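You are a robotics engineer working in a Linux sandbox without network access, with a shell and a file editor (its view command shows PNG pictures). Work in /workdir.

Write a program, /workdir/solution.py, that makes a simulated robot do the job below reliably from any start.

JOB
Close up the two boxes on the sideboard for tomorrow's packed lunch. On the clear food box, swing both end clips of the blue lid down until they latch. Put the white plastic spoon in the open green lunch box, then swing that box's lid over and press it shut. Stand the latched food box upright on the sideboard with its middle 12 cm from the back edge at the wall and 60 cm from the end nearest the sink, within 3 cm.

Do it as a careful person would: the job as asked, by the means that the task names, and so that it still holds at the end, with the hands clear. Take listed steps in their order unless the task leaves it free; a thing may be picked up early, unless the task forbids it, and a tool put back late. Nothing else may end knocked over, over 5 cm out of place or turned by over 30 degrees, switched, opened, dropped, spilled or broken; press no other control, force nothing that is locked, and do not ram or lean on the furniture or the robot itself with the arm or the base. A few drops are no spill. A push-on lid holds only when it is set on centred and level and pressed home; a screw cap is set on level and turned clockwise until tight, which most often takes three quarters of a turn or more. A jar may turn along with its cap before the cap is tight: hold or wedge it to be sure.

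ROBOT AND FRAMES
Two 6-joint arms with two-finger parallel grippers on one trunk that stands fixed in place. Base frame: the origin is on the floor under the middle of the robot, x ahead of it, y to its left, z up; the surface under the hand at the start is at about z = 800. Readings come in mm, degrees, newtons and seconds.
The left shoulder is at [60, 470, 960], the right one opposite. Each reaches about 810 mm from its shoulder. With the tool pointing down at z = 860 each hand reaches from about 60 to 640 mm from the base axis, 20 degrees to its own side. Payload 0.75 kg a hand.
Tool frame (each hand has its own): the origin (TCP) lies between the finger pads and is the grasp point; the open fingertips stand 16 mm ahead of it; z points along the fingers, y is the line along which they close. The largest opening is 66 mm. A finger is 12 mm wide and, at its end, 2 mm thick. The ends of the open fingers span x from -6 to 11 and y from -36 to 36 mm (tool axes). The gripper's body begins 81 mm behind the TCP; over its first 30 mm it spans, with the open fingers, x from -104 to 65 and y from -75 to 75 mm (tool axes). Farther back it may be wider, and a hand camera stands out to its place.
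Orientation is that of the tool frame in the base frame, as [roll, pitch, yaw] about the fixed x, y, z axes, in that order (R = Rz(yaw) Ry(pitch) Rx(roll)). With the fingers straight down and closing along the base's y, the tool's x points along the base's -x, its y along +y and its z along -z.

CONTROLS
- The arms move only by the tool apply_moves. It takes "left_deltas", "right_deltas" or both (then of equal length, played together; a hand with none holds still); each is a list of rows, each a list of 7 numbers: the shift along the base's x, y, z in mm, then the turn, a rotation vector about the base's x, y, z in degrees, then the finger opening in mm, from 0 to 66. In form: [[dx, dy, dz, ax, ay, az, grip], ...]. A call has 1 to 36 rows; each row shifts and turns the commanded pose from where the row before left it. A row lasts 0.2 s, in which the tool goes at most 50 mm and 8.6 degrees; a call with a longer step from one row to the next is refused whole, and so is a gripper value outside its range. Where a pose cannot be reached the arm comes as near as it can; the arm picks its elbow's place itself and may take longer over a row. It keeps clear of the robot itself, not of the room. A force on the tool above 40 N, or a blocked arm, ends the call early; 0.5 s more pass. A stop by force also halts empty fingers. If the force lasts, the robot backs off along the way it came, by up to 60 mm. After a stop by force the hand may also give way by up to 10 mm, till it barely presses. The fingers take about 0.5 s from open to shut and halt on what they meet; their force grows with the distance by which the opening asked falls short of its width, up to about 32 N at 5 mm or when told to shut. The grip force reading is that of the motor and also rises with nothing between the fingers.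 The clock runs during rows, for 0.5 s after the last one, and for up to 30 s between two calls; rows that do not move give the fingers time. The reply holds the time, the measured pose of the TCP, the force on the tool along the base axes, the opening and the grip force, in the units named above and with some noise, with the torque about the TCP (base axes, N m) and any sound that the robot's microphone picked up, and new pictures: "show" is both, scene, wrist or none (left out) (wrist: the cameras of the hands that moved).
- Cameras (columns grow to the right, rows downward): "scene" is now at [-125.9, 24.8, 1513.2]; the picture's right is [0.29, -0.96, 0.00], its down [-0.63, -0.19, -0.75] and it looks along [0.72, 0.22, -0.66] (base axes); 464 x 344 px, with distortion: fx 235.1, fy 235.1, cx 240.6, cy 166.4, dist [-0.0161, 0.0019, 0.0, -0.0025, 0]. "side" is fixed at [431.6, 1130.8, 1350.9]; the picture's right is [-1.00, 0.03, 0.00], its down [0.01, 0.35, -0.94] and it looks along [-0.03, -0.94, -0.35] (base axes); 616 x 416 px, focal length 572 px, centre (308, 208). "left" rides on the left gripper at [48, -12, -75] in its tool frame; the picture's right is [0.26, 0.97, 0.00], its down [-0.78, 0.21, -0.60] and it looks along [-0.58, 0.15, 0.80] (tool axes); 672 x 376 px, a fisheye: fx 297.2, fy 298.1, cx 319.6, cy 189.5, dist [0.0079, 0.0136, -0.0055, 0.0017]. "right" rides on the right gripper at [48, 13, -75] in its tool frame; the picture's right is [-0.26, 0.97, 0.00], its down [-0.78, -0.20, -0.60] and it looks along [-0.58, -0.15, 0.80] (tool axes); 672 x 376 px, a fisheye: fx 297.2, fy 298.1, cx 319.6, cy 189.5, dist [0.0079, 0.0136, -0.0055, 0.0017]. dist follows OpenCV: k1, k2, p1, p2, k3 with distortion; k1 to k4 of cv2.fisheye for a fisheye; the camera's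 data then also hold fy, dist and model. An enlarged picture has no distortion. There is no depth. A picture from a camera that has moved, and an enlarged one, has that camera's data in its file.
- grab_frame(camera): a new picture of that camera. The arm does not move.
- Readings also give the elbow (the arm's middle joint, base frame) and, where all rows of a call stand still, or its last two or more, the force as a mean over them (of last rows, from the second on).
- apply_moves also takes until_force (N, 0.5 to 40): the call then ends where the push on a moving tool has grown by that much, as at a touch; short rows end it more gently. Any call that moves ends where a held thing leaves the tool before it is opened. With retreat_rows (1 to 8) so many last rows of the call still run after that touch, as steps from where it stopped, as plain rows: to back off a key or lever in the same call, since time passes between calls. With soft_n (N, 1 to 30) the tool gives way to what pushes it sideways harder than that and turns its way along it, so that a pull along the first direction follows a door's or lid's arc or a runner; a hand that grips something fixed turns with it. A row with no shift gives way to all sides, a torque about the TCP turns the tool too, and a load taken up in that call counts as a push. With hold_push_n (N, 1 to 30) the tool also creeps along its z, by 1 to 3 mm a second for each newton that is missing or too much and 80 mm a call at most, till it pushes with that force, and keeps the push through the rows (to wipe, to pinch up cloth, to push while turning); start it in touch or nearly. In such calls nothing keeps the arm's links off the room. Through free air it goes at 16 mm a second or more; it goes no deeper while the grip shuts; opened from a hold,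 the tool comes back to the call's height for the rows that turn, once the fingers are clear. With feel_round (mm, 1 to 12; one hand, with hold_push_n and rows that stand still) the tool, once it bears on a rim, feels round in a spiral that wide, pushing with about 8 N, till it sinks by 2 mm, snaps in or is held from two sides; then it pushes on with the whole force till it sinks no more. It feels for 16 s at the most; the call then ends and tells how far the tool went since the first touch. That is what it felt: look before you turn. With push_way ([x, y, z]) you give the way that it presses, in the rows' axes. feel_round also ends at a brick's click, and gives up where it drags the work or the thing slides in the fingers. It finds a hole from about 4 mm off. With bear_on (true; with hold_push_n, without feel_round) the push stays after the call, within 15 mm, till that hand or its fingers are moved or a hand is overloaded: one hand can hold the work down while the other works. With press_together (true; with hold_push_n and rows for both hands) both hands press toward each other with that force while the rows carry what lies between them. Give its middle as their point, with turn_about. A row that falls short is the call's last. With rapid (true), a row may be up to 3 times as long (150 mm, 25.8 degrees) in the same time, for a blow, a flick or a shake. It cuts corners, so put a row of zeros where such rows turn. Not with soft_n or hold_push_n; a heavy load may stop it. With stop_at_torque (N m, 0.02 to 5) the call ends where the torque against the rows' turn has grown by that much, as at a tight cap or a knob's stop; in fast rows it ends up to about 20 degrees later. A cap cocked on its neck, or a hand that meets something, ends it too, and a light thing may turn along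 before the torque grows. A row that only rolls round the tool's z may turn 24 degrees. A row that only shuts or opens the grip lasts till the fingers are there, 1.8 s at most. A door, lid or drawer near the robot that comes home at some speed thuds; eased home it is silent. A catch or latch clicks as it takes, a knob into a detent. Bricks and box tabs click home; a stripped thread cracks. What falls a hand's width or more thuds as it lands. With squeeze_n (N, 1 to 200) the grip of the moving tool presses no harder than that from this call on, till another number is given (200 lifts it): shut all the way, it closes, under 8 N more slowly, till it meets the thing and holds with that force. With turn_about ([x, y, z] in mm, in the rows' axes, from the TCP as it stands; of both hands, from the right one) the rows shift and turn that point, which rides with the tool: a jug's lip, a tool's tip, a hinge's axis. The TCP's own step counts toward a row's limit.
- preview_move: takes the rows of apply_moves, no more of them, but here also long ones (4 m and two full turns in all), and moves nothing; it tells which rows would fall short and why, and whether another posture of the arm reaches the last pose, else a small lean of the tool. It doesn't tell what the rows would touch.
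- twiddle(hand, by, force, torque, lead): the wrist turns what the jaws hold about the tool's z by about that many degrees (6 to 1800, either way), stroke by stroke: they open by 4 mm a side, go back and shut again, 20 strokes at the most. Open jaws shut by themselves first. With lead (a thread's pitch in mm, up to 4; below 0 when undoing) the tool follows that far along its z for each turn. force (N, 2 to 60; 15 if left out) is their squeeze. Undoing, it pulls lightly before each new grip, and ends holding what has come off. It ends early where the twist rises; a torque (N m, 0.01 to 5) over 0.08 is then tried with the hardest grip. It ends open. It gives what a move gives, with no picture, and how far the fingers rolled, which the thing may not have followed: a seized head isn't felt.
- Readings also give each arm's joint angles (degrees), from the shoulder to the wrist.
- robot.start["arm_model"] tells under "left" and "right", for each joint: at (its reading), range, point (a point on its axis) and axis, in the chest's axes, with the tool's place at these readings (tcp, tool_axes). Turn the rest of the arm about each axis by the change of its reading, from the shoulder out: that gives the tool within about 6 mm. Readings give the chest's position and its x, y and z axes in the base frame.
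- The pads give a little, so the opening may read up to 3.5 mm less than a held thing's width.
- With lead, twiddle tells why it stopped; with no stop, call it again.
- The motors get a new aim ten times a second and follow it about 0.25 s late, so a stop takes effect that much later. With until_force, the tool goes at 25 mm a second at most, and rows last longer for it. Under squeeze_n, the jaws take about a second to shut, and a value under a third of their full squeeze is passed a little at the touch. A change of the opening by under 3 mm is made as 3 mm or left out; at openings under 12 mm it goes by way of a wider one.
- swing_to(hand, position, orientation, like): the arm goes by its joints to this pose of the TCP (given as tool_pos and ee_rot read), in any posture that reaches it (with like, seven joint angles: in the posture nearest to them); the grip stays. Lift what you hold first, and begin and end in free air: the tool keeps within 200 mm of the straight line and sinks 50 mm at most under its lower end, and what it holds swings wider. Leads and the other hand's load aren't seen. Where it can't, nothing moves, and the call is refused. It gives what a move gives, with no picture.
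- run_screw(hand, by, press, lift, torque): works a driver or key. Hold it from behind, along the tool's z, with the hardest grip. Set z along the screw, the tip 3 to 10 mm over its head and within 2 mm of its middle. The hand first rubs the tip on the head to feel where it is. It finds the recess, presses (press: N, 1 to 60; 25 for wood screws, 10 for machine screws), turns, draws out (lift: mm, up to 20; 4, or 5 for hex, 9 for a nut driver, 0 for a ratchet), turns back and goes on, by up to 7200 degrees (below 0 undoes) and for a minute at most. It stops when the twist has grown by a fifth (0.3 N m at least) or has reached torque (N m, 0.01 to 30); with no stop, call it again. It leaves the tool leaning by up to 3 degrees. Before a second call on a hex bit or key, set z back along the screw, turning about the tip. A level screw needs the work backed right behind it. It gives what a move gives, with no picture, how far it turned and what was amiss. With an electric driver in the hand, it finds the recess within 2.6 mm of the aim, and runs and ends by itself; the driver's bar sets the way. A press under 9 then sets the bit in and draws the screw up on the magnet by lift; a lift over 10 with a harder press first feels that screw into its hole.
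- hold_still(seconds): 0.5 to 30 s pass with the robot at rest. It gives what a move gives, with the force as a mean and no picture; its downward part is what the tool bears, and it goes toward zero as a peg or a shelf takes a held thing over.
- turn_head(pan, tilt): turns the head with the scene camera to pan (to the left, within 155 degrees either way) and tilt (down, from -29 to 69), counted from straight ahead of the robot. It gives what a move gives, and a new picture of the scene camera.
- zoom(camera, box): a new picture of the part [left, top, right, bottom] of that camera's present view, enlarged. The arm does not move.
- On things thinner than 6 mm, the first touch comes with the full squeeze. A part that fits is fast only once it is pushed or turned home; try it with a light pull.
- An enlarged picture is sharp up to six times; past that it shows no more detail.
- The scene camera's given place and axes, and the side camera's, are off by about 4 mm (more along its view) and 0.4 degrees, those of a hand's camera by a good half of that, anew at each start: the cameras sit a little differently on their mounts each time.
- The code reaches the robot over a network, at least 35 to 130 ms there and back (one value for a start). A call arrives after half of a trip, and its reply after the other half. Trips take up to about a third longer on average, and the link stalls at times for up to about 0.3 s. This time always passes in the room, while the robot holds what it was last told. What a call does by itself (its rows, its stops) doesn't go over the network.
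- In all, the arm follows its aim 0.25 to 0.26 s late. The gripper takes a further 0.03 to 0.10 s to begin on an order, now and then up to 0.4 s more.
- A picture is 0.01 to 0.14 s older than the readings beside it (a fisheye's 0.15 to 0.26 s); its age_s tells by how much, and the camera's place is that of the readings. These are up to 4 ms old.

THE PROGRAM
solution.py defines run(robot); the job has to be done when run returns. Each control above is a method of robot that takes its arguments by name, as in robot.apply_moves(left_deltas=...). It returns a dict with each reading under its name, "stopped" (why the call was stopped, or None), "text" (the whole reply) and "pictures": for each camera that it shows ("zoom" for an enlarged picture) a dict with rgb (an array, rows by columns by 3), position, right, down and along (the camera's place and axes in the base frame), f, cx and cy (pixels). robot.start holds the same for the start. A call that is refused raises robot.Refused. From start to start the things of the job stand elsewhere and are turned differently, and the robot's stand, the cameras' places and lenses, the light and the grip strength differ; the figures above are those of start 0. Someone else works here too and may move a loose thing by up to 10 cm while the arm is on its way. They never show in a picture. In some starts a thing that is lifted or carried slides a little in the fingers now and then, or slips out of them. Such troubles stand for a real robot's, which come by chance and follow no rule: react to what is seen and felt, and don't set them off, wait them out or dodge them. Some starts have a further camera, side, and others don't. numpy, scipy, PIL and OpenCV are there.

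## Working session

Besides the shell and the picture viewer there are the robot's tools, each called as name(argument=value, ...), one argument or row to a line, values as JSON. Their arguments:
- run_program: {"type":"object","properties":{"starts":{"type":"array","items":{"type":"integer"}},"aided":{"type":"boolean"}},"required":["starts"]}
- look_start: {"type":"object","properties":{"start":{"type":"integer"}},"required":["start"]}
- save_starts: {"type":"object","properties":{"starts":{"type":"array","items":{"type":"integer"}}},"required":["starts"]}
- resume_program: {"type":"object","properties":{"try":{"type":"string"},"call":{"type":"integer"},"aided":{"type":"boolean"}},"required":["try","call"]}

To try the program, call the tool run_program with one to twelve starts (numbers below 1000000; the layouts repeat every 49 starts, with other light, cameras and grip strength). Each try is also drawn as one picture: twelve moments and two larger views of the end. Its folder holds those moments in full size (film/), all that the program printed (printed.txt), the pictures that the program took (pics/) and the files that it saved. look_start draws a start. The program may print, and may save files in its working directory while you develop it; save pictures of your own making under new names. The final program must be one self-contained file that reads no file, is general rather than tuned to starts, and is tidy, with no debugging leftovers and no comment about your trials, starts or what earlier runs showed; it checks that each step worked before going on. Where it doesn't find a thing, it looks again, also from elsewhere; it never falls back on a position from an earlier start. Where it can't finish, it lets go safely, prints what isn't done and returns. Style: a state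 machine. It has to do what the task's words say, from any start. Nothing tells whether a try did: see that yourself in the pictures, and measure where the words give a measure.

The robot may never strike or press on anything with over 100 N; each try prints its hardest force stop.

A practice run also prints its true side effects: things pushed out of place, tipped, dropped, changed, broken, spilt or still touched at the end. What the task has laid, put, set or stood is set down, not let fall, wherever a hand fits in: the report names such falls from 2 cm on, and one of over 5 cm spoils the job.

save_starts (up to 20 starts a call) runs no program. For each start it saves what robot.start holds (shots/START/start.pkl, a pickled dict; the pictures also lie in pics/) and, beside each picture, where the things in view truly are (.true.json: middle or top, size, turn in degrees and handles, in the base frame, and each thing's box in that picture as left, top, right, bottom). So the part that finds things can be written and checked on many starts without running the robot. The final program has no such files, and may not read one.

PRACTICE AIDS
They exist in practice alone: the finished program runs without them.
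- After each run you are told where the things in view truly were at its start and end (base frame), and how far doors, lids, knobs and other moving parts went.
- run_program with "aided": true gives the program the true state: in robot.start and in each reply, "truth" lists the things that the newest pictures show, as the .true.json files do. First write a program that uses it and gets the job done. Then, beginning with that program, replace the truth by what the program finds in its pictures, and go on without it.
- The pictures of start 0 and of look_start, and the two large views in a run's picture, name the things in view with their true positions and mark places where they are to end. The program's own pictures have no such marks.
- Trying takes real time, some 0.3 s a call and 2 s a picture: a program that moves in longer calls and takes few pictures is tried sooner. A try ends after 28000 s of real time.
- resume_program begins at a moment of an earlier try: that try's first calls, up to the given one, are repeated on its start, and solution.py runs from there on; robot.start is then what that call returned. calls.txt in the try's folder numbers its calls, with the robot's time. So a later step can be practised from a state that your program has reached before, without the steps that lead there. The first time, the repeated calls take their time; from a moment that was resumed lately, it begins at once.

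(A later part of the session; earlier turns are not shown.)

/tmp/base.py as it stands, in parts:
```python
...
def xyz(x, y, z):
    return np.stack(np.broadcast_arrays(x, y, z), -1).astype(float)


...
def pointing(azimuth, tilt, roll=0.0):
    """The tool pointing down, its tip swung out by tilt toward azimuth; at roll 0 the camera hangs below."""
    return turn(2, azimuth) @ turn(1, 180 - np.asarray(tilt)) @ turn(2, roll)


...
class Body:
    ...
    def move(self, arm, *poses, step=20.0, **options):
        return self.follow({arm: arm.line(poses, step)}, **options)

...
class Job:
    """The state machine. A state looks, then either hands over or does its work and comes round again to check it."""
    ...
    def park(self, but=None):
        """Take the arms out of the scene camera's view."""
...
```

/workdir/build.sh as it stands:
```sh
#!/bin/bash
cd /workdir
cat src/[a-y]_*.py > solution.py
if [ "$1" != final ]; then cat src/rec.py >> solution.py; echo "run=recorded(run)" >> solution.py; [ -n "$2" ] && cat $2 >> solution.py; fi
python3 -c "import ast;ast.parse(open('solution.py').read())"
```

run_program(
  starts=[356],
  aided=true,
)

```text
start 356: the program ran to its end; ended at 65 s after 35 calls; force stops 0; side effects: bowl blue was pushed out of place; picture: runs/040_start356/film.png
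truly, at the start (base frame, mm): left food box clip middle [550.0, -267.0, 863.0], turned to 100.0 degrees (shut 0.0, open 100.0); right food box clip middle [550.0, -73.0, 863.0], turned to 100.0 degrees (shut 0.0, open 100.0); plastic spoon middle [455.0, 92.0, 806.0], turned 118.0 degrees; lunch box middle [654.0, 73.0, 821.0], turned 152.0 degrees; lunch box lid middle [601.0, -25.0, 910.0], turned to 105.0 degrees (shut 0.0, open 105.0); food box middle [550.0, -170.0, 830.0], turned 90.0 degrees; sideboard top top [588.0, -250.0, 800.0], turned -90.0 degrees; lid middle [550.0, -170.0, 859.0], turned 90.0 degrees
truly, at the end (base frame, mm): left food box clip middle [550.0, -267.0, 863.0], turned to 100.0 degrees (shut 0.0, open 100.0); right food box clip middle [550.0, -73.0, 863.0], turned to 100.0 degrees (shut 0.0, open 100.0); plastic spoon middle [455.0, 92.0, 806.0], turned 118.0 degrees; lunch box middle [654.0, 73.0, 821.0], turned 152.0 degrees; lunch box lid middle [601.0, -25.0, 910.0], turned to 105.0 degrees (shut 0.0, open 105.0); food box middle [550.0, -170.0, 830.0], turned 90.0 degrees; sideboard top top [588.0, -250.0, 800.0], turned -90.0 degrees; cereal bowl middle [726.0, 385.0, 834.0], turned 130.0 degrees; lid middle [550.0, -170.0, 859.0], turned 90.0 degrees
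truly, parts that move: left food box clip turns from 0 (shut) to 100 (open) degrees: 100 at the start, 100 to 100 on the way, 100 at the end; right food box clip turns from 0 (shut) to 100 (open) degrees: 100 at the start, 100 to 100 on the way, 100 at the end; lunch box lid turns from 0 (shut) to 105 (open) degrees: 105 at the start, 105 to 105 on the way, 105 at the end; kettle switch turns from 0 (shut) to 14 (open) degrees: 0 at the start, 0 to 0 on the way, 0 at the end; left sideboard door turns from 0 (shut) to 108 (open) degrees: 0 at the start, 0 to 0 on the way, 0 at the end
```

```bash
cd /workdir && cat runs/$(ls runs | tail -1)/out.txt; ./build.sh final; md5sum solution.py
```

```text
room [790. 443.  -0.] [ 668. -156.  800.] spoon [451.  90. 117.]
fallback 1 [788. 444.   0.] [ 670. -156.  800.]
fallback 2 [792. 446.  -0.] [ 669. -153.  800.]
   play 16 True [498. 305. 956.] elbow 91 [-14.   6.  -1.] gone 307
   play 4 True [488. 306. 859.] elbow 102 [ 4. -0.  7.] gone 97
860 32 True
   play 5 True [638. 255. 854.] elbow 54 [-25.   8.  -1.] gone 158
860 32 True
   play 14 True [491. 304. 863.] elbow 101 [16. -7. -4.] gone 155
860 12 True
   play 14 True [640. 256. 858.] elbow 54 [-23.   8.   0.] gone 157
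860 12 True
   play 4 True [540. 306. 852.] elbow 102 [17. -6. -7.] gone 112
850 32 True
   play 5 True [687. 247. 852.] elbow 55 [-26.   6.   4.] gone 159
850 32 True
   play 14 True [543. 314. 847.] elbow 102 [16. -3. -7.] gone 159
850 12 True
   play 14 True [687. 252. 849.] elbow 55 [-26.   9.   2.] gone 157
850 12 True
   play 8 True [442. 304. 852.] elbow 100 [12. -4. -6.] gone 251
850 32 True
   play 5 True [589. 256. 848.] elbow 53 [-24.   9.  -1.] gone 155
850 32 True
   play 14 True [440. 306. 852.] elbow 100 [17. -6. -4.] gone 156
850 12 True
   play 14 True [591. 253. 848.] elbow 52 [-26.  10.   0.] gone 159
850 12 True
   play 4 True [517. 306. 870.] elbow 98 [16. -7. -5.] gone 94
870 32 True
   play 5 True [666. 256. 867.] elbow 51 [-26.  10.  -1.] gone 157
870 32 True
   play 13 True [521. 304. 874.] elbow 97 [18. -6. -4.] gone 153
870 12 True
   play 13 True [669. 256. 869.] elbow 49 [-26.   9.  -1.] gone 156
870 12 True
cf1cfd6ddc200b10a9d463f6a46b6d2f  solution.py
```

```bash
cd /workdir && cat /tmp/base.py - > solution.py <<'E'

def run(robot):
    import sys
    sys.stdout=open('out.txt','w',buffering=1)
    np.set_printoptions(suppress=True,precision=0,linewidth=200)
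    job=Job(robot); job.park(); body=job.body; arm=job.arms['left']
    R=pointing(-20,25)
    far,near=(xyz(672,245,960),R),(xyz(560,285,960),R)
    body.move(arm,near)
    play=body.play
    def told(paths,**k):
        p0=arm.p; ok=play(paths,**k); print('   play',len(paths[arm]),ok,arm.p,'elbow %.0f'%arm.q[2],arm.force,'gone %.0f'%np.linalg.norm(arm.p-p0)); return ok
    body.play=told
    for limit in(20,12,30):
        for pose in(far,near): print(limit,body.move(arm,pose,step=15,until_force=limit))
E
```

```text
(no output)
```

run_program(
  starts=[356],
  aided=true,
)

```text
start 356: the program ran to its end; ended at 32 s after 12 calls; force stops 0; side effects: none; picture: runs/041_start356/film.png
truly, at the start (base frame, mm): left food box clip middle [550.0, -267.0, 863.0], turned to 100.0 degrees (shut 0.0, open 100.0); right food box clip middle [550.0, -73.0, 863.0], turned to 100.0 degrees (shut 0.0, open 100.0); plastic spoon middle [455.0, 92.0, 806.0], turned 118.0 degrees; lunch box middle [654.0, 73.0, 821.0], turned 152.0 degrees; lunch box lid middle [601.0, -25.0, 910.0], turned to 105.0 degrees (shut 0.0, open 105.0); food box middle [550.0, -170.0, 830.0], turned 90.0 degrees; sideboard top top [588.0, -250.0, 800.0], turned -90.0 degrees; lid middle [550.0, -170.0, 859.0], turned 90.0 degrees
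truly, at the end (base frame, mm): left food box clip middle [550.0, -267.0, 863.0], turned to 100.0 degrees (shut 0.0, open 100.0); right food box clip middle [550.0, -73.0, 863.0], turned to 100.0 degrees (shut 0.0, open 100.0); plastic spoon middle [455.0, 92.0, 806.0], turned 118.0 degrees; lunch box middle [654.0, 73.0, 821.0], turned 152.0 degrees; lunch box lid middle [601.0, -25.0, 910.0], turned to 105.0 degrees (shut 0.0, open 105.0); food box middle [550.0, -170.0, 830.0], turned 90.0 degrees; sideboard top top [588.0, -250.0, 800.0], turned -90.0 degrees; cereal bowl middle [700.0, 370.0, 834.0], turned 90.0 degrees
truly, parts that move: left food box clip turns from 0 (shut) to 100 (open) degrees: 100 at the start, 100 to 100 on the way, 100 at the end; right food box clip turns from 0 (shut) to 100 (open) degrees: 100 at the start, 100 to 100 on the way, 100 at the end; lunch box lid turns from 0 (shut) to 105 (open) degrees: 105 at the start, 105 to 105 on the way, 105 at the end; kettle switch turns from 0 (shut) to 14 (open) degrees: 0 at the start, 0 to 0 on the way, 0 at the end
```

```bash
cd /workdir && cat runs/$(ls runs | tail -1)/out.txt; ./build.sh final; md5sum solution.py
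```

```text
   play 9 True [674. 246. 954.] elbow 21 [-35.  12.  -7.] gone 122
20 True
   play 9 False [670. 248. 939.] elbow 24 [-28.  10.  -8.] gone 16
   play 9 False [667. 249. 926.] elbow 26 [24. -8.  5.] gone 13
   play 9 False [665. 250. 922.] elbow 27 [ 6. -1.  3.] gone 4
20 False
   play 3 False [665. 249. 924.] elbow 27 [ 1. -0.  0.] gone 2
12 False
   play 8 False [664. 250. 920.] elbow 27 [-10.   4.  -3.] gone 4
   play 8 False [663. 250. 919.] elbow 28 [10. -4.  5.] gone 1
12 False
   play 3 True [669. 248. 941.] elbow 24 [-25.  10.  -7.] gone 23
30 True
   play 8 False [666. 250. 936.] elbow 26 [13. -5.  6.] gone 6
   play 8 True [559. 288. 949.] elbow 74 [21. -8.  1.] gone 114
30 True
cf1cfd6ddc200b10a9d463f6a46b6d2f  solution.py
```

```bash
cd /workdir && md5sum solution.py && cp solution.py old/final_042.py && grep -n "open(\|pickle\|Recorder\|truth\|note(" solution.py; python3 -m pyflakes solution.py 2>&1 | head; awk 'length>130' solution.py | wc -l; diff old/final_031.py solution.py | grep '^>' | cut -c1-150
```

```text
cf1cfd6ddc200b10a9d463f6a46b6d2f  solution.py
python3.13: No module named pyflakes
0
> from itertools import islice, product
> STRETCHED = 55.0    # an elbow that is bent less than this magnifies the friction in the force reading
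>     """Where a picture has the sideboard's reddish colour, which is that of the redder samples round the things on it."""
>     red, green, blue = np.moveaxis(smooth(camera.rgb), -1, 0)
>     redness = (red - green - 0.15 * (green - blue)) / (red + green + 8)
>     around = xyz(*grid(range(-150, 151, 15), range(-200, 201, 15)), 0)
>     wood = np.percentile(samples[samples != 0], 80)
>     clutter = np.full((1, 1, 1), 1000.0)        # distances to the other things on the top, once they are mapped
>         free[-1] = free[:, -1] = False
>         room = cls([*(R @ [x, y, 0])[:2], to_vector(R)[2]])
>         return room if count >= 25 and all(map(room.bears, things)) else None
>     def work_area(self):
>         return self.world(block((20 - self.DEPTH, 0), (-FROM_SINK_END - 120, 0), (0,)))
> 
>     def play(self, paths, loaded=False, rest=2, lead=1.0, **options):
>     def follow(self, paths, **options):
>         """Like play; but friction alone can read as a stop on a stretched arm, so that goes on as long as it gets on."""
>         for _ in range(5):
>             before = {arm: arm.p for arm in paths}
>             if self.play(paths, **options):
>                 return True
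>             if not any(arm.q[2] < STRETCHED and np.linalg.norm(arm.p - p) > 4 for arm, p in before.items()):
>                 break
>             paths = {arm: path[np.abs(path - arm.q).sum(1).argmin():] for arm, path in paths.items()}
>         return False
> 
>             if enough() or not self.play(paths, loaded=True, lead=0, rest=1):
>     def finds(self, kind, name, view, blockers, yaw):
>         """The likeliest finds in a camera's view; the slender spoon is first sought in an enlarged picture."""
>         closer = [self.body.enlarged(name, view, self.room.work_area())] if kind is Spoon and not view.fisheye else []
>         for picture in [*closer, view]:
>             yield from islice(filter(self.plausible, search(kind, picture, blockers, yaw)), 1)
> 
>         for thing in self.finds(kind, name, view, self.blockers(view) + walls, yaw):
>     def find_room(self):
>         """The sideboard, once a whole and an enlarged picture agree on its edges."""
>         for name, view in islice(self.views(Room), 1 + len(HEAD_ASIDE)):
>             if view is not self.view:
>                 self.view = None
>             blockers, boxes = self.blockers(view), (self.food, self.lunch)
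>             rough = Room.find(view, boxes, blockers)
>             room = rough and Room.find(self.body.enlarged(name, view, rough.work_area()), boxes, blockers)
>             if room and np.linalg.norm(room.goal() - rough.goal()) < 20:
>                 return room
>         raise Retry("the sideboard's edges are not to be seen")
> 
>     def map_clutter(self):
>         self.look()
>         view = self.scene()
>         self.room.map_clutter(view, self.things(), self.blockers(view))
> 
>         least_overlap, most_shift = (thing.least_overlap - 0.25, 45) if confirmed else (thing.least_overlap - 0.06, 30)
>         if overlap < least_overlap or np.linalg.norm(error[:3]) > most_shift or np.linalg.norm(error[3:]) > 13:
>         self.body.play({arm: []}, rest=7, hold_push_n=force, push_way=DOWN)
>         self.scene()
>         self.room = self.find_room()
>         self.spoon = self.measure(Spoon, "scene", self.scene())
>         self.map_clutter()
>         if self.body.play({arm: arm.line(some[3:], 4) for arm, some in poses.items()}, loaded=True):
>         self.map_clutter()
>                 self.body.play({arm: []}, rest=12, hold_push_n=force, push_way=DOWN)
```

run_program(
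  starts=[5003,5017,5031,5045,5059,5074,5088,5102,5116,5130,5145,5159],
  aided=false,
)

```text
start 5003: the program ran to its end; ended at 264 s after 108 calls; force stops 0; side effects: none; picture: runs/042_start5003/film.png
truly, at the start (base frame, mm): left food box clip middle [500.0, -217.0, 863.0], turned to 100.0 degrees (shut 0.0, open 100.0); right food box clip middle [500.0, -23.0, 863.0], turned to 100.0 degrees (shut 0.0, open 100.0); plastic spoon middle [415.0, 240.0, 806.0], turned -25.0 degrees; lunch box middle [593.0, 159.0, 821.0], turned 80.0 degrees; lunch box lid middle [483.0, 178.0, 910.0], turned to 105.0 degrees (shut 0.0, open 105.0); food box middle [500.0, -120.0, 830.0], turned 90.0 degrees; lid middle [500.0, -120.0, 859.0], turned 90.0 degrees; fragrant rice box middle [648.0, -360.0, 885.0], turned -90.0 degrees
truly, at the end (base frame, mm): left food box clip middle [611.0, -188.0, 852.0], turned to 0.0 degrees (shut 0.0, open 100.0); right food box clip middle [636.0, -20.0, 852.0], turned to 0.0 degrees (shut 0.0, open 100.0); plastic spoon middle [599.0, 156.0, 810.0], turned -99.0 degrees; lunch box middle [583.0, 163.0, 821.0], turned 81.0 degrees; lunch box lid middle [585.0, 163.0, 867.0], turned to -0.0 degrees (shut 0.0, open 105.0); food box middle [624.0, -104.0, 830.0], turned 81.0 degrees; sideboard top top [538.0, -200.0, 800.0], turned -90.0 degrees; lid middle [648.0, -500.0, 907.0], turned -95.0 degrees; napkin middle [499.0, -721.0, 801.0], its own corners [[347.0, -581.0, 801.0], [359.0, -862.0, 802.0], [642.0, -856.0, 801.0], [631.0, -574.0, 801.0]], 100% lying open; tea tin middle [648.0, -500.0, 856.0], turned -95.0 degrees; fragrant rice box middle [648.0, -360.0, 885.0], turned -90.0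 degrees; kettle switch middle [351.0, 903.0, 948.0], turned to 0.0 degrees (shut 0.0, open 14.0)
truly, parts that move: left food box clip turns from 0 (shut) to 100 (open) degrees: 100 at the start, -0 to 100 on the way, 0 at the end; right food box clip turns from 0 (shut) to 100 (open) degrees: 100 at the start, -0 to 100 on the way, 0 at the end; lunch box lid turns from 0 (shut) to 105 (open) degrees: 105 at the start, -0 to 105 on the way, -0 at the end; kettle switch turns from 0 (shut) to 14 (open) degrees: 0 at the start, 0 to 0 on the way, 0 at the end; top sideboard drawer slides from 0 (shut) to 308 (open) mm: 0 at the start, 0 to 0 on the way, 0 at the end; dial turns from 0 (shut) to 355 (open) degrees: 0 at the start, 0 to 0 on the way, 0 at the end; left sideboard door turns from 0 (shut) to 108 (open) degrees: 0 at the start, 0 to 0 on the way, 0 at the end
The job is done.

start 5017: the program ran to its end; ended at 230 s after 106 calls; force stops 0; side effects: none; picture: runs/042_start5017/film.png
truly, at the start (base frame, mm): left food box clip middle [450.0, -267.0, 863.0], turned to 100.0 degrees (shut 0.0, open 100.0); right food box clip middle [450.0, -73.0, 863.0], turned to 100.0 degrees (shut 0.0, open 100.0); plastic spoon middle [335.0, 283.0, 806.0], turned -57.0 degrees; lunch box middle [490.0, 110.0, 821.0], turned 90.0 degrees; lunch box lid middle [378.0, 110.0, 910.0], turned to 105.0 degrees (shut 0.0, open 105.0); food box middle [450.0, -170.0, 830.0], turned 90.0 degrees; sideboard top top [488.0, -250.0, 800.0], turned -90.0 degrees; lid middle [450.0, -170.0, 859.0], turned 90.0 degrees; fragrant rice box middle [598.0, -410.0, 885.0], turned -90.0 degrees
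truly, at the end (base frame, mm): left food box clip middle [577.0, -227.0, 852.0], turned to 0.0 degrees (shut 0.0, open 100.0); right food box clip middle [579.0, -57.0, 852.0], turned to 0.0 degrees (shut 0.0, open 100.0); plastic spoon middle [493.0, 116.0, 810.0], turned -69.0 degrees; lunch box middle [489.0, 114.0, 822.0], turned 91.0 degrees; lunch box lid middle [491.0, 114.0, 867.0], turned to -0.0 degrees (shut 0.0, open 105.0); food box middle [578.0, -142.0, 830.0], turned 89.0 degrees; sideboard top top [488.0, -250.0, 800.0], turned -90.0 degrees; lid middle [598.0, -550.0, 907.0], turned -95.0 degrees; fragrant rice box middle [598.0, -410.0, 885.0], turned -90.0 degrees; kettle switch middle [301.0, 853.0, 948.0], turned to 0.0 degrees (shut 0.0, open 14.0); tea tin middle [598.0, -550.0, 856.0], turned -95.0 degrees; cereal bowl middle [600.0, 370.0, 834.0], turned 90.0 degrees; kettle middle [398.0, 877.0, 1024.0], turned -90.0 degrees; napkin middle [449.0, -771.0, 801.0], its own corners [[297.0, -631.0, 801.0], [309.0, -912.0, 802.0], [592.0, -906.0, 801.0], [581.0, -624.0, 801.0]], 100% lying open
truly, parts that move: left food box clip turns from 0 (shut) to 100 (open) degrees: 100 at the start, -0 to 100 on the way, 0 at the end; right food box clip turns from 0 (shut) to 100 (open) degrees: 100 at the start, -0 to 100 on the way, 0 at the end; lunch box lid turns from 0 (shut) to 105 (open) degrees: 105 at the start, -0 to 105 on the way, -0 at the end; kettle switch turns from 0 (shut) to 14 (open) degrees: 0 at the start, 0 to 0 on the way, 0 at the end; kettle lid turns from 0 (shut) to 82 (open) degrees: -0 at the start, -0 to -0 on the way, -0 at the end; top sideboard drawer slides from 0 (shut) to 308 (open) mm: 0 at the start, 0 to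 0 on the way, 0 at the end; dial turns from 0 (shut) to 355 (open) degrees: 0 at the start, 0 to 0 on the way, 0 at the end; left sideboard door turns from 0 (shut) to 108 (open) degrees: 0 at the start, 0 to 0 on the way, 0 at the end
The job is done.

start 5031: the program ran to its end; ended at 255 s after 105 calls; force stops 0; side effects: none; picture: runs/042_start5031/film.png
truly, at the start (base frame, mm): left food box clip middle [450.0, -167.0, 863.0], turned to 100.0 degrees (shut 0.0, open 100.0); right food box clip middle [450.0, 27.0, 863.0], turned to 100.0 degrees (shut 0.0, open 100.0); plastic spoon middle [321.0, 157.0, 806.0], turned 105.0 degrees; lunch box middle [548.0, 240.0, 821.0], turned 92.0 degrees; lunch box lid middle [436.0, 236.0, 910.0], turned to 105.0 degrees (shut 0.0, open 105.0); food box middle [450.0, -70.0, 830.0], turned 90.0 degrees; sideboard top top [488.0, -150.0, 800.0], turned -90.0 degrees; lid middle [450.0, -70.0, 859.0], turned 90.0 degrees
truly, at the end (base frame, mm): left food box clip middle [582.0, -135.0, 852.0], turned to 0.0 degrees (shut 0.0, open 100.0); right food box clip middle [574.0, 35.0, 852.0], turned to 0.0 degrees (shut 0.0, open 100.0); plastic spoon middle [544.0, 246.0, 810.0], turned -67.0 degrees; lunch box middle [543.0, 241.0, 822.0], turned 92.0 degrees; lunch box lid middle [546.0, 241.0, 867.0], turned to -0.0 degrees (shut 0.0, open 105.0); food box middle [578.0, -50.0, 830.0], turned 93.0 degrees; sideboard top top [488.0, -150.0, 800.0], turned -90.0 degrees; lid middle [598.0, -450.0, 907.0], turned -95.0 degrees; napkin middle [449.0, -671.0, 801.0], its own corners [[297.0, -531.0, 801.0], [309.0, -812.0, 802.0], [592.0, -806.0, 801.0], [581.0, -524.0, 801.0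]], 100% lying open; tea tin middle [598.0, -450.0, 856.0], turned -95.0 degrees; cereal bowl middle [600.0, 470.0, 834.0], turned 90.0 degrees; fragrant rice box middle [598.0, -310.0, 885.0], turned -90.0 degrees; dial middle [640.0, -570.0, 848.0], turned to 0.0 degrees (shut 0.0, open 355.0)
truly, parts that move: left food box clip turns from 0 (shut) to 100 (open) degrees: 100 at the start, 0 to 100 on the way, 0 at the end; right food box clip turns from 0 (shut) to 100 (open) degrees: 100 at the start, -0 to 100 on the way, 0 at the end; lunch box lid turns from 0 (shut) to 105 (open) degrees: 105 at the start, -0 to 105 on the way, -0 at the end; dial turns from 0 (shut) to 355 (open) degrees: 0 at the start, 0 to 0 on the way, 0 at the end; top sideboard drawer slides from 0 (shut) to 308 (open) mm: 0 at the start, 0 to 0 on the way, 0 at the end; left sideboard door turns from 0 (shut) to 108 (open) degrees: 0 at the start, 0 to 0 on the way, 0 at the end
The job is done.

start 5045: the program ran to its end; ended at 272 s after 124 calls; force stops 0; side effects: none; picture: runs/042_start5045/film.png
truly, at the start (base frame, mm): left food box clip middle [500.0, -167.0, 863.0], turned to 100.0 degrees (shut 0.0, open 100.0); right food box clip middle [500.0, 27.0, 863.0], turned to 100.0 degrees (shut 0.0, open 100.0); plastic spoon middle [418.0, 136.0, 806.0], turned -152.0 degrees; lunch box middle [605.0, 249.0, 821.0], turned -99.0 degrees; lunch box lid middle [716.0, 232.0, 910.0], turned to 105.0 degrees (shut 0.0, open 105.0); food box middle [500.0, -70.0, 830.0], turned 90.0 degrees; sideboard top top [538.0, -150.0, 800.0], turned -90.0 degrees; napkin middle [499.0, -671.0, 801.0], its own corners [[347.0, -531.0, 801.0],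 [359.0, -812.0, 802.0], [642.0, -806.0, 801.0], [631.0, -524.0, 801.0]], 100% lying open; lid middle [500.0, -70.0, 859.0], turned 90.0 degrees; lid middle [648.0, -450.0, 907.0], turned -95.0 degrees; dial middle [690.0, -570.0, 848.0], turned to 0.0 degrees (shut 0.0, open 355.0); kitchen timer middle [690.0, -570.0, 817.0], turned 90.0 degrees; tea tin middle [648.0, -450.0, 856.0], turned -95.0 degrees
truly, at the end (base frame, mm): left food box clip middle [631.0, -130.0, 852.0], turned to 0.0 degrees (shut 0.0, open 100.0); right food box clip middle [619.0, 40.0, 852.0], turned to 0.0 degrees (shut 0.0, open 100.0); plastic spoon middle [602.0, 246.0, 810.0], turned 92.0 degrees; lunch box middle [602.0, 245.0, 821.0], turned -99.0 degrees; lunch box lid middle [599.0, 245.0, 867.0], turned to -0.0 degrees (shut 0.0, open 105.0); food box middle [625.0, -45.0, 830.0], turned 94.0 degrees; sideboard top top [538.0, -150.0, 800.0], turned -90.0 degrees; napkin middle [499.0, -671.0, 801.0], its own corners [[347.0, -531.0, 801.0], [359.0, -812.0, 802.0], [642.0, -806.0, 801.0], [631.0, -524.0, 801.0]], 100% lying open; lid middle [648.0, -450.0, 907.0], turned -95.0 degrees; tea tin middle [648.0, -450.0, 856.0], turned -95.0 degrees
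truly, parts that move: left food box clip turns from 0 (shut) to 100 (open) degrees: 100 at the start, -0 to 100 on the way, 0 at the end; right food box clip turns from 0 (shut) to 100 (open) degrees: 100 at the start, -0 to 100 on the way, 0 at the end; lunch box lid turns from 0 (shut) to 105 (open) degrees: 105 at the start, -0 to 105 on the way, -0 at the end; dial turns from 0 (shut) to 355 (open) degrees: 0 at the start, 0 to 0 on the way, 0 at the end; top sideboard drawer slides from 0 (shut) to 308 (open) mm: 0 at the start, 0 to 0 on the way, 0 at the end; left sideboard door turns from 0 (shut) to 108 (open) degrees: 0 at the start, 0 to 0 on the way, 0 at the end
The job is done.

start 5059: the program ran to its end; ended at 189 s after 90 calls; force stops 0; side effects: none; picture: runs/042_start5059/film.png
truly, at the start (base frame, mm): left food box clip middle [500.0, -217.0, 863.0], turned to 100.0 degrees (shut 0.0, open 100.0); right food box clip middle [500.0, -23.0, 863.0], turned to 100.0 degrees (shut 0.0, open 100.0); plastic spoon middle [440.0, 284.0, 806.0], turned -173.0 degrees; lunch box middle [601.0, 90.0, 821.0], turned 1.0 degrees; lunch box lid middle [599.0, 202.0, 910.0], turned to 105.0 degrees (shut 0.0, open 105.0); food box middle [500.0, -120.0, 830.0], turned 90.0 degrees; sideboard top top [538.0, -200.0, 800.0], turned -90.0 degrees; lid middle [500.0, -120.0, 859.0], turned 90.0 degrees
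truly, at the end (base frame, mm): left food box clip middle [618.0, -190.0, 852.0], turned to 0.0 degrees (shut 0.0, open 100.0); right food box clip middle [622.0, -20.0, 852.0], turned to 0.0 degrees (shut 0.0, open 100.0); plastic spoon middle [592.0, 102.0, 810.0], turned -169.0 degrees; lunch box middle [592.0, 101.0, 821.0], turned -2.0 degrees; lunch box lid middle [592.0, 98.0, 867.0], turned to -0.0 degrees (shut 0.0, open 105.0); food box middle [620.0, -105.0, 830.0], turned 89.0 degrees; sideboard top top [538.0, -200.0, 800.0], turned -90.0 degrees; lid middle [648.0, -500.0, 907.0], turned -95.0 degrees; napkin middle [499.0, -721.0, 801.0], its own corners [[347.0, -581.0, 801.0], [359.0, -862.0, 802.0], [642.0, -856.0, 801.0], [631.0, -574.0, 801.0]], 100% lying open; tea tin middle [648.0, -500.0, 856.0], turned -95.0 degrees; fragrant rice box middle [648.0, -360.0, 885.0], turned -90.0 degrees; kettle switch middle [351.0, 903.0, 948.0], turned to 0.0 degrees (shut 0.0, open 14.0); cereal bowl middle [650.0, 420.0, 834.0], turned 90.0 degrees
truly, parts that move: left food box clip turns from 0 (shut) to 100 (open) degrees: 100 at the start, -0 to 100 on the way, 0 at the end; right food box clip turns from 0 (shut) to 100 (open) degrees: 100 at the start, -0 to 100 on the way, 0 at the end; lunch box lid turns from 0 (shut) to 105 (open) degrees: 105 at the start, -0 to 105 on the way, -0 at the end; kettle switch turns from 0 (shut) to 14 (open) degrees: 0 at the start, 0 to 0 on the way, 0 at the end; top sideboard drawer slides from 0 (shut) to 308 (open) mm: 0 at the start, 0 to 0 on the way, 0 at the end; dial turns from 0 (shut) to 355 (open) degrees: 0 at the start, 0 to 0 on the way, 0 at the end; left sideboard door turns from 0 (shut) to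 108 (open) degrees: 0 at the start, 0 to 0 on the way, 0 at the end
The job is done.

start 5074: the program ran to its end; ended at 199 s after 95 calls; force stops 0; side effects: none; picture: runs/042_start5074/film.png
truly, at the start (base frame, mm): left food box clip middle [450.0, -167.0, 863.0], turned to 100.0 degrees (shut 0.0, open 100.0); right food box clip middle [450.0, 27.0, 863.0], turned to 100.0 degrees (shut 0.0, open 100.0); plastic spoon middle [374.0, 286.0, 806.0], turned 91.0 degrees; lunch box middle [558.0, 220.0, 821.0], turned 41.0 degrees; lunch box lid middle [485.0, 304.0, 910.0], turned to 105.0 degrees (shut 0.0, open 105.0); food box middle [450.0, -70.0, 830.0], turned 90.0 degrees; lid middle [450.0, -70.0, 859.0], turned 90.0 degrees; fragrant rice box middle [598.0, -310.0, 885.0], turned -90.0 degrees
truly, at the end (base frame, mm): left food box clip middle [580.0, -139.0, 852.0], turned to 0.0 degrees (shut 0.0, open 100.0); right food box clip middle [573.0, 31.0, 852.0], turned to 0.0 degrees (shut 0.0, open 100.0); plastic spoon middle [553.0, 227.0, 810.0], turned -127.0 degrees; lunch box middle [560.0, 219.0, 822.0], turned 41.0 degrees; lunch box lid middle [562.0, 217.0, 867.0], turned to -0.0 degrees (shut 0.0, open 105.0); food box middle [576.0, -54.0, 830.0], turned 92.0 degrees; sideboard top top [488.0, -150.0, 800.0], turned -90.0 degrees; lid middle [598.0, -450.0, 907.0], turned -95.0 degrees; napkin middle [449.0, -671.0, 801.0], its own corners [[297.0, -531.0, 801.0], [309.0, -812.0, 802.0], [592.0, -806.0, 801.0], [581.0, -524.0, 801.0]], 100% lying open; tea tin middle [598.0, -450.0, 856.0], turned -95.0 degrees; fragrant rice box middle [598.0, -310.0, 885.0], turned -90.0 degrees; cereal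 bowl middle [600.0, 470.0, 834.0], turned 90.0 degrees; dial middle [640.0, -570.0, 848.0], turned to 0.0 degrees (shut 0.0, open 355.0); kitchen timer middle [640.0, -570.0, 817.0], turned 90.0 degrees
truly, parts that move: left food box clip turns from 0 (shut) to 100 (open) degrees: 100 at the start, -0 to 100 on the way, 0 at the end; right food box clip turns from 0 (shut) to 100 (open) degrees: 100 at the start, -0 to 100 on the way, 0 at the end; lunch box lid turns from 0 (shut) to 105 (open) degrees: 105 at the start, -0 to 105 on the way, -0 at the end; dial turns from 0 (shut) to 355 (open) degrees: 0 at the start, 0 to 0 on the way, 0 at the end; top sideboard drawer slides from 0 (shut) to 308 (open) mm: 0 at the start, 0 to 0 on the way, 0 at the end; left sideboard door turns from 0 (shut) to 108 (open) degrees: 0 at the start, 0 to 0 on the way, 0 at the end
The job is done.

start 5088: the program ran to its end; ended at 241 s after 111 calls; force stops 1, the hardest at 40 N; side effects: none; picture: runs/042_start5088/film.png
truly, at the start (base frame, mm): left food box clip middle [450.0, -167.0, 863.0], turned to 100.0 degrees (shut 0.0, open 100.0); right food box clip middle [450.0, 28.0, 863.0], turned to 100.0 degrees (shut 0.0, open 100.0); plastic spoon middle [353.0, 226.0, 806.0], turned 101.0 degrees; lunch box middle [553.0, 213.0, 821.0], turned 81.0 degrees; lunch box lid middle [442.0, 230.0, 910.0], turned to 105.0 degrees (shut 0.0, open 105.0); food box middle [450.0, -70.0, 830.0], turned 90.0 degrees; lid middle [450.0, -70.0, 859.0], turned 90.0 degrees; fragrant rice box middle [598.0, -310.0, 885.0], turned -90.0 degrees
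truly, at the end (base frame, mm): left food box clip middle [579.0, -131.0, 852.0], turned to 0.0 degrees (shut 0.0, open 100.0); right food box clip middle [576.0, 40.0, 852.0], turned to 0.0 degrees (shut 0.0, open 100.0); plastic spoon middle [564.0, 208.0, 810.0], turned 100.0 degrees; lunch box middle [553.0, 214.0, 822.0], turned 81.0 degrees; lunch box lid middle [556.0, 214.0, 867.0], turned to -0.0 degrees (shut 0.0, open 105.0); food box middle [577.0, -46.0, 830.0], turned 91.0 degrees; sideboard top top [488.0, -150.0, 800.0], turned -90.0 degrees; lid middle [598.0, -450.0, 907.0], turned -95.0 degrees; napkin middle [450.0, -671.0, 801.0], its own corners [[297.0, -531.0, 801.0], [309.0, -812.0, 802.0], [593.0, -805.0, 801.0], [581.0, -524.0, 801.0]], 100% lying open; tea tin middle [598.0, -450.0, 856.0], turned -95.0 degrees; fragrant rice box middle [598.0, -310.0, 885.0], turned -90.0 degrees; cereal bowl middle [600.0, 470.0, 834.0], turned 90.0 degrees; dial middle [640.0, -570.0, 848.0], turned to 0.0 degrees (shut 0.0, open 355.0); kitchen timer middle [640.0, -570.0, 817.0], turned 90.0 degrees
truly, parts that move: left food box clip turns from 0 (shut) to 100 (open) degrees: 100 at the start, -0 to 100 on the way, 0 at the end; right food box clip turns from 0 (shut) to 100 (open) degrees: 100 at the start, 0 to 100 on the way, 0 at the end; lunch box lid turns from 0 (shut) to 105 (open) degrees: 105 at the start, -0 to 105 on the way, -0 at the end; dial turns from 0 (shut) to 355 (open) degrees: 0 at the start, 0 to 0 on the way, 0 at the end; top sideboard drawer slides from 0 (shut) to 308 (open) mm: 0 at the start, 0 to 0 on the way, 0 at the end; left sideboard door turns from 0 (shut) to 108 (open) degrees: 0 at the start, 0 to 0 on the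 way, 0 at the end
The job is done.

start 5102: the program ran to its end; ended at 248 s after 110 calls; force stops 0; side effects: none; picture: runs/042_start5102/film.png
truly, at the start (base frame, mm): left food box clip middle [450.0, -267.0, 863.0], turned to 100.0 degrees (shut 0.0, open 100.0); right food box clip middle [450.0, -72.0, 863.0], turned to 100.0 degrees (shut 0.0, open 100.0); plastic spoon middle [335.0, 225.0, 805.0], turned 1.0 degrees; lunch box middle [525.0, 151.0, 821.0], turned 97.0 degrees; lunch box lid middle [414.0, 139.0, 910.0], turned to 105.0 degrees (shut 0.0, open 105.0); food box middle [450.0, -170.0, 830.0], turned 90.0 degrees; napkin middle [450.0, -771.0, 801.0], its own corners [[297.0, -631.0, 801.0], [309.0, -912.0, 802.0], [593.0, -905.0, 801.0], [581.0, -624.0, 801.0]], 100% lying open; lid middle [450.0, -170.0, 859.0], turned 90.0 degrees; lid middle [598.0, -550.0, 907.0], turned -95.0 degrees; dial middle [640.0, -670.0, 848.0], turned to 0.0 degrees (shut 0.0, open 355.0); tea tin middle [598.0, -550.0, 856.0], turned -95.0 degrees; kitchen timer middle [640.0, -670.0, 817.0], turned 90.0 degrees
truly, at the end (base frame, mm): left food box clip middle [556.0, -237.0, 852.0], turned to 0.0 degrees (shut 0.0, open 100.0); right food box clip middle [603.0, -73.0, 852.0], turned to 0.0 degrees (shut 0.0, open 100.0); plastic spoon middle [526.0, 141.0, 810.0], turned -74.0 degrees; lunch box middle [526.0, 150.0, 822.0], turned 96.0 degrees; lunch box lid middle [529.0, 150.0, 867.0], turned to -0.0 degrees (shut 0.0, open 105.0); food box middle [579.0, -155.0, 830.0], turned 74.0 degrees; sideboard top top [488.0, -250.0, 800.0], turned -90.0 degrees; lid middle [598.0, -550.0, 907.0], turned -95.0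 degrees; fragrant rice box middle [598.0, -410.0, 885.0], turned -90.0 degrees; kettle switch middle [301.0, 853.0, 948.0], turned to 0.0 degrees (shut 0.0, open 14.0); tea tin middle [598.0, -550.0, 856.0], turned -95.0 degrees; napkin middle [450.0, -771.0, 801.0], its own corners [[297.0, -631.0, 801.0], [309.0, -912.0, 802.0], [593.0, -905.0, 801.0], [581.0, -624.0, 801.0]], 100% lying open; kettle middle [398.0, 877.0, 1024.0], turned -90.0 degrees; cereal bowl middle [600.0, 370.0, 834.0], turned 90.0 degrees; kettle lid middle [398.0, 905.0, 1125.0], turned to -0.0 degrees (shut 0.0, open 82.0)
truly, parts that move: left food box clip turns from 0 (shut) to 100 (open) degrees: 100 at the start, -0 to 100 on the way, 0 at the end; right food box clip turns from 0 (shut) to 100 (open) degrees: 100 at the start, -0 to 100 on the way, 0 at the end; lunch box lid turns from 0 (shut) to 105 (open) degrees: 105 at the start, -0 to 105 on the way, -0 at the end; dial turns from 0 (shut) to 355 (open) degrees: 0 at the start, 0 to 0 on the way, 0 at the end; kettle switch turns from 0 (shut) to 14 (open) degrees: 0 at the start, 0 to 0 on the way, 0 at the end; kettle lid turns from 0 (shut) to 82 (open) degrees: -0 at the start, -0 to -0 on the way, -0 at the end; top sideboard drawer slides from 0 (shut) to 308 (open) mm: 0 at the start, 0 to 0 on the way, 0 at the end; left sideboard door turns from 0 (shut) to 108 (open) degrees: 0 at the start, 0 to 0 on the way, 0 at the end
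The job is done.

start 5116: the program ran to its end; ended at 254 s after 105 calls; force stops 0; side effects: none; picture: runs/042_start5116/film.png
truly, at the start (base frame, mm): left food box clip middle [450.0, -267.0, 863.0], turned to 100.0 degrees (shut 0.0, open 100.0); right food box clip middle [450.0, -72.0, 863.0], turned to 100.0 degrees (shut 0.0, open 100.0); plastic spoon middle [319.0, 145.0, 806.0], turned 94.0 degrees; lunch box middle [564.0, 39.0, 821.0], turned 3.0 degrees; lunch box lid middle [557.0, 151.0, 910.0], turned to 105.0 degrees (shut 0.0, open 105.0); food box middle [450.0, -170.0, 830.0], turned 90.0 degrees; napkin middle [450.0, -771.0, 801.0], its own corners [[297.0, -631.0, 801.0], [309.0, -912.0, 802.0], [593.0, -905.0, 801.0], [581.0, -624.0, 801.0]], 100% lying open; lid middle [450.0, -170.0, 859.0], turned 90.0 degrees; lid middle [598.0, -550.0, 907.0], turned -95.0 degrees; dial middle [640.0, -670.0, 848.0], turned to 0.0 degrees (shut 0.0, open 355.0); tea tin middle [598.0, -550.0, 856.0], turned -95.0 degrees
truly, at the end (base frame, mm): left food box clip middle [566.0, -227.0, 852.0], turned to 0.0 degrees (shut 0.0, open 100.0); right food box clip middle [594.0, -59.0, 852.0], turned to 0.0 degrees (shut 0.0, open 100.0); plastic spoon middle [562.0, 24.0, 810.0], turned -8.0 degrees; lunch box middle [564.0, 37.0, 822.0], turned 2.0 degrees; lunch box lid middle [564.0, 34.0, 867.0], turned to -0.0 degrees (shut 0.0, open 105.0); food box middle [580.0, -143.0, 830.0], turned 81.0 degrees; sideboard top top [488.0, -250.0, 800.0], turned -90.0 degrees; lid middle [598.0, -550.0, 907.0], turned -95.0 degrees; kettle switch middle [301.0, 853.0, 948.0], turned to 0.0 degrees (shut 0.0, open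 14.0); fragrant rice box middle [598.0, -410.0, 885.0], turned -90.0 degrees; tea tin middle [598.0, -550.0, 856.0], turned -95.0 degrees; cereal bowl middle [600.0, 370.0, 834.0], turned 90.0 degrees; kettle middle [398.0, 877.0, 1024.0], turned -90.0 degrees; napkin middle [450.0, -771.0, 801.0], its own corners [[297.0, -631.0, 801.0], [309.0, -912.0, 802.0], [593.0, -905.0, 801.0], [581.0, -624.0, 801.0]], 100% lying open; kettle lid middle [398.0, 905.0, 1125.0], turned to -0.0 degrees (shut 0.0, open 82.0)
truly, parts that move: left food box clip turns from 0 (shut) to 100 (open) degrees: 100 at the start, -0 to 100 on the way, 0 at the end; right food box clip turns from 0 (shut) to 100 (open) degrees: 100 at the start, -0 to 100 on the way, 0 at the end; lunch box lid turns from 0 (shut) to 105 (open) degrees: 105 at the start, -0 to 105 on the way, -0 at the end; dial turns from 0 (shut) to 355 (open) degrees: 0 at the start, 0 to 0 on the way, 0 at the end; kettle switch turns from 0 (shut) to 14 (open) degrees: 0 at the start, 0 to 0 on the way, 0 at the end; top sideboard drawer slides from 0 (shut) to 308 (open) mm: 0 at the start, 0 to 0 on the way, 0 at the end; kettle lid turns from 0 (shut) to 82 (open) degrees: -0 at the start, -0 to -0 on the way, -0 at the end; left sideboard door turns from 0 (shut) to 108 (open) degrees: 0 at the start, 0 to 0 on the way, 0 at the end
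The job is done.

start 5130: the program ran to its end; ended at 251 s after 123 calls; force stops 0; side effects: none; picture: runs/042_start5130/film.png
truly, at the start (base frame, mm): left food box clip middle [450.0, -267.0, 863.0], turned to 100.0 degrees (shut 0.0, open 100.0); right food box clip middle [450.0, -72.0, 863.0], turned to 100.0 degrees (shut 0.0, open 100.0); plastic spoon middle [326.0, 261.0, 806.0], turned -50.0 degrees; lunch box middle [546.0, 72.0, 821.0], turned -73.0 degrees; lunch box lid middle [653.0, 104.0, 910.0], turned to 105.0 degrees (shut 0.0, open 105.0); food box middle [450.0, -170.0, 830.0], turned 90.0 degrees; sideboard top top [488.0, -250.0, 800.0], turned -90.0 degrees; napkin middle [450.0, -771.0, 801.0], its own corners [[297.0, -631.0, 801.0], [309.0, -912.0, 802.0], [593.0, -905.0, 801.0], [581.0, -624.0, 801.0]], 100% lying open; lid middle [450.0, -170.0, 859.0], turned 90.0 degrees; lid middle [598.0, -550.0, 907.0], turned -95.0 degrees; dial middle [640.0, -670.0, 848.0], turned to 0.0 degrees (shut 0.0, open 355.0); tea tin middle [598.0, -550.0, 856.0], turned -95.0 degrees; kitchen timer middle [640.0, -670.0, 817.0], turned 90.0 degrees
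truly, at the end (base frame, mm): left food box clip middle [552.0, -237.0, 852.0], turned to 0.0 degrees (shut 0.0, open 100.0); right food box clip middle [597.0, -73.0, 852.0], turned to 0.0 degrees (shut 0.0, open 100.0); plastic spoon middle [546.0, 67.0, 810.0], turned 107.0 degrees; lunch box middle [543.0, 70.0, 822.0], turned -72.0 degrees; lunch box lid middle [541.0, 70.0, 867.0], turned to -0.0 degrees (shut 0.0, open 105.0); food box middle [575.0, -155.0, 830.0], turned 75.0 degrees; sideboard top top [488.0, -250.0, 800.0], turned -90.0 degrees; lid middle [598.0, -550.0, 907.0], turned -95.0 degrees; fragrant rice box middle [598.0, -410.0, 885.0], turned -90.0 degrees; tea tin middle [598.0, -550.0, 856.0], turned -95.0 degrees; cereal bowl middle [600.0, 370.0, 834.0], turned 90.0 degrees; napkin middle [450.0, -771.0, 801.0], its own corners [[297.0, -631.0, 801.0], [309.0, -912.0, 802.0], [593.0, -905.0, 801.0], [581.0, -624.0, 801.0]], 100% lying open; kettle middle [398.0, 877.0, 1024.0], turned -90.0 degrees
truly, parts that move: left food box clip turns from 0 (shut) to 100 (open) degrees: 100 at the start, -0 to 100 on the way, 0 at the end; right food box clip turns from 0 (shut) to 100 (open) degrees: 100 at the start, -0 to 100 on the way, 0 at the end; lunch box lid turns from 0 (shut) to 105 (open) degrees: 105 at the start, -0 to 105 on the way, -0 at the end; dial turns from 0 (shut) to 355 (open) degrees: 0 at the start, 0 to 0 on the way, 0 at the end; top sideboard drawer slides from 0 (shut) to 308 (open) mm: 0 at the start, 0 to 0 on the way, 0 at the end; left sideboard door turns from 0 (shut) to 108 (open) degrees: 0 at the start, 0 to 0 on the way, 0 at the end
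The job is done.

start 5145: the program ran to its end; ended at 242 s after 121 calls; force stops 0; side effects: none; picture: runs/042_start5145/film.png
truly, at the start (base frame, mm): left food box clip middle [450.0, -167.0, 863.0], turned to 100.0 degrees (shut 0.0, open 100.0); right food box clip middle [450.0, 27.0, 863.0], turned to 100.0 degrees (shut 0.0, open 100.0); plastic spoon middle [382.0, 255.0, 806.0], turned -20.0 degrees; lunch box middle [555.0, 191.0, 821.0], turned -87.0 degrees; lunch box lid middle [667.0, 197.0, 910.0], turned to 105.0 degrees (shut 0.0, open 105.0); food box middle [450.0, -70.0, 830.0], turned 90.0 degrees; napkin middle [449.0, -671.0, 801.0], its own corners [[297.0, -531.0, 801.0], [309.0, -812.0, 802.0], [592.0, -806.0, 801.0], [581.0, -524.0, 801.0]], 100% lying open; dial middle [640.0, -570.0, 848.0], turned to 0.0 degrees (shut 0.0, open 355.0); kitchen timer middle [640.0, -570.0, 817.0], turned 90.0 degrees; lid middle [598.0, -450.0, 907.0], turned -95.0 degrees; tea tin middle [598.0, -450.0, 856.0], turned -95.0 degrees; lid middle [450.0, -70.0, 859.0], turned 90.0 degrees; left wall cupboard door middle [377.0, 49.0, 1548.0], turned to 0.0 degrees (shut 0.0, open 108.0)
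truly, at the end (base frame, mm): left food box clip middle [584.0, -128.0, 852.0], turned to 0.0 degrees (shut 0.0, open 100.0); right food box clip middle [567.0, 41.0, 852.0], turned to 0.0 degrees (shut 0.0, open 100.0); plastic spoon middle [543.0, 183.0, 810.0], turned 104.0 degrees; lunch box middle [554.0, 189.0, 822.0], turned -87.0 degrees; lunch box lid middle [552.0, 189.0, 867.0], turned to -0.0 degrees (shut 0.0, open 105.0); food box middle [575.0, -44.0, 830.0], turned 96.0 degrees; sideboard top top [488.0, -150.0, 800.0], turned -90.0 degrees; lid middle [598.0, -450.0, 907.0], turned -95.0 degrees; napkin middle [449.0, -671.0, 801.0], its own corners [[297.0, -531.0, 801.0], [309.0, -812.0, 802.0], [592.0, -806.0, 801.0], [581.0, -524.0, 801.0]], 100% lying open; tea tin middle [598.0, -450.0, 856.0], turned -95.0 degrees; cereal bowl middle [600.0, 470.0, 834.0], turned 90.0 degrees; fragrant rice box middle [598.0, -310.0, 885.0], turned -90.0 degrees; dial middle [640.0, -570.0, 848.0], turned to 0.0 degrees (shut 0.0, open 355.0)
truly, parts that move: left food box clip turns from 0 (shut) to 100 (open) degrees: 100 at the start, -0 to 100 on the way, 0 at the end; right food box clip turns from 0 (shut) to 100 (open) degrees: 100 at the start, -0 to 100 on the way, 0 at the end; lunch box lid turns from 0 (shut) to 105 (open) degrees: 105 at the start, -0 to 105 on the way, -0 at the end; dial turns from 0 (shut) to 355 (open) degrees: 0 at the start, 0 to 0 on the way, 0 at the end; left wall cupboard door turns from 0 (shut) to 108 (open) degrees: 0 at the start, 0 to 0 on the way, 0 at the end; top sideboard drawer slides from 0 (shut) to 308 (open) mm: 0 at the start, 0 to 0 on the way, 0 at the end; left sideboard door turns from 0 (shut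) to 108 (open) degrees: 0 at the start, 0 to 0 on the way, 0 at the end
The job is done.

start 5159: the program ran to its end; ended at 282 s after 124 calls; force stops 0; side effects: none; picture: runs/042_start5159/film.png
truly, at the start (base frame, mm): left food box clip middle [450.0, -267.0, 863.0], turned to 100.0 degrees (shut 0.0, open 100.0); right food box clip middle [450.0, -73.0, 863.0], turned to 100.0 degrees (shut 0.0, open 100.0); plastic spoon middle [320.0, 111.0, 806.0], turned -83.0 degrees; lunch box middle [483.0, 25.0, 821.0], turned 2.0 degrees; lunch box lid middle [479.0, 137.0, 910.0], turned to 105.0 degrees (shut 0.0, open 105.0); food box middle [450.0, -170.0, 830.0], turned 90.0 degrees; sideboard top top [488.0, -250.0, 800.0], turned -90.0 degrees; lid middle [450.0, -170.0, 859.0], turned 90.0 degrees
truly, at the end (base frame, mm): left food box clip middle [557.0, -224.0, 852.0], turned to 0.0 degrees (shut 0.0, open 100.0); right food box clip middle [604.0, -61.0, 852.0], turned to 0.0 degrees (shut 0.0, open 100.0); plastic spoon middle [489.0, 11.0, 810.0], turned 173.0 degrees; lunch box middle [485.0, 28.0, 822.0], turned 2.0 degrees; lunch box lid middle [485.0, 25.0, 867.0], turned to -0.0 degrees (shut 0.0, open 105.0); food box middle [580.0, -142.0, 830.0], turned 74.0 degrees; sideboard top top [488.0, -250.0, 800.0], turned -90.0 degrees; lid middle [598.0, -550.0, 907.0], turned -95.0 degrees; fragrant rice box middle [598.0, -410.0, 885.0], turned -90.0 degrees; kettle switch middle [301.0, 853.0, 948.0], turned to 0.0 degrees (shut 0.0, open 14.0); tea tin middle [598.0, -550.0, 856.0], turned -95.0 degrees; cereal bowl middle [600.0, 370.0, 834.0], turned 90.0 degrees; kettle middle [398.0, 877.0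, 1024.0], turned -90.0 degrees; napkin middle [449.0, -771.0, 801.0], its own corners [[297.0, -631.0, 801.0], [309.0, -912.0, 802.0], [592.0, -906.0, 801.0], [581.0, -624.0, 801.0]], 100% lying open
truly, parts that move: left food box clip turns from 0 (shut) to 100 (open) degrees: 100 at the start, -0 to 100 on the way, 0 at the end; right food box clip turns from 0 (shut) to 100 (open) degrees: 100 at the start, -0 to 100 on the way, 0 at the end; lunch box lid turns from 0 (shut) to 105 (open) degrees: 105 at the start, -0 to 105 on the way, -0 at the end; kettle switch turns from 0 (shut) to 14 (open) degrees: 0 at the start, 0 to 0 on the way, 0 at the end; top sideboard drawer slides from 0 (shut) to 308 (open) mm: 0 at the start, 0 to 0 on the way, 0 at the end; dial turns from 0 (shut) to 355 (open) degrees: 0 at the start, 0 to 0 on the way, 0 at the end; left sideboard door turns from 0 (shut) to 108 (open) degrees: 0 at the start, 0 to 0 on the way, 0 at the end
Looking again: an arm was stopped on its way.
The job is done.
```

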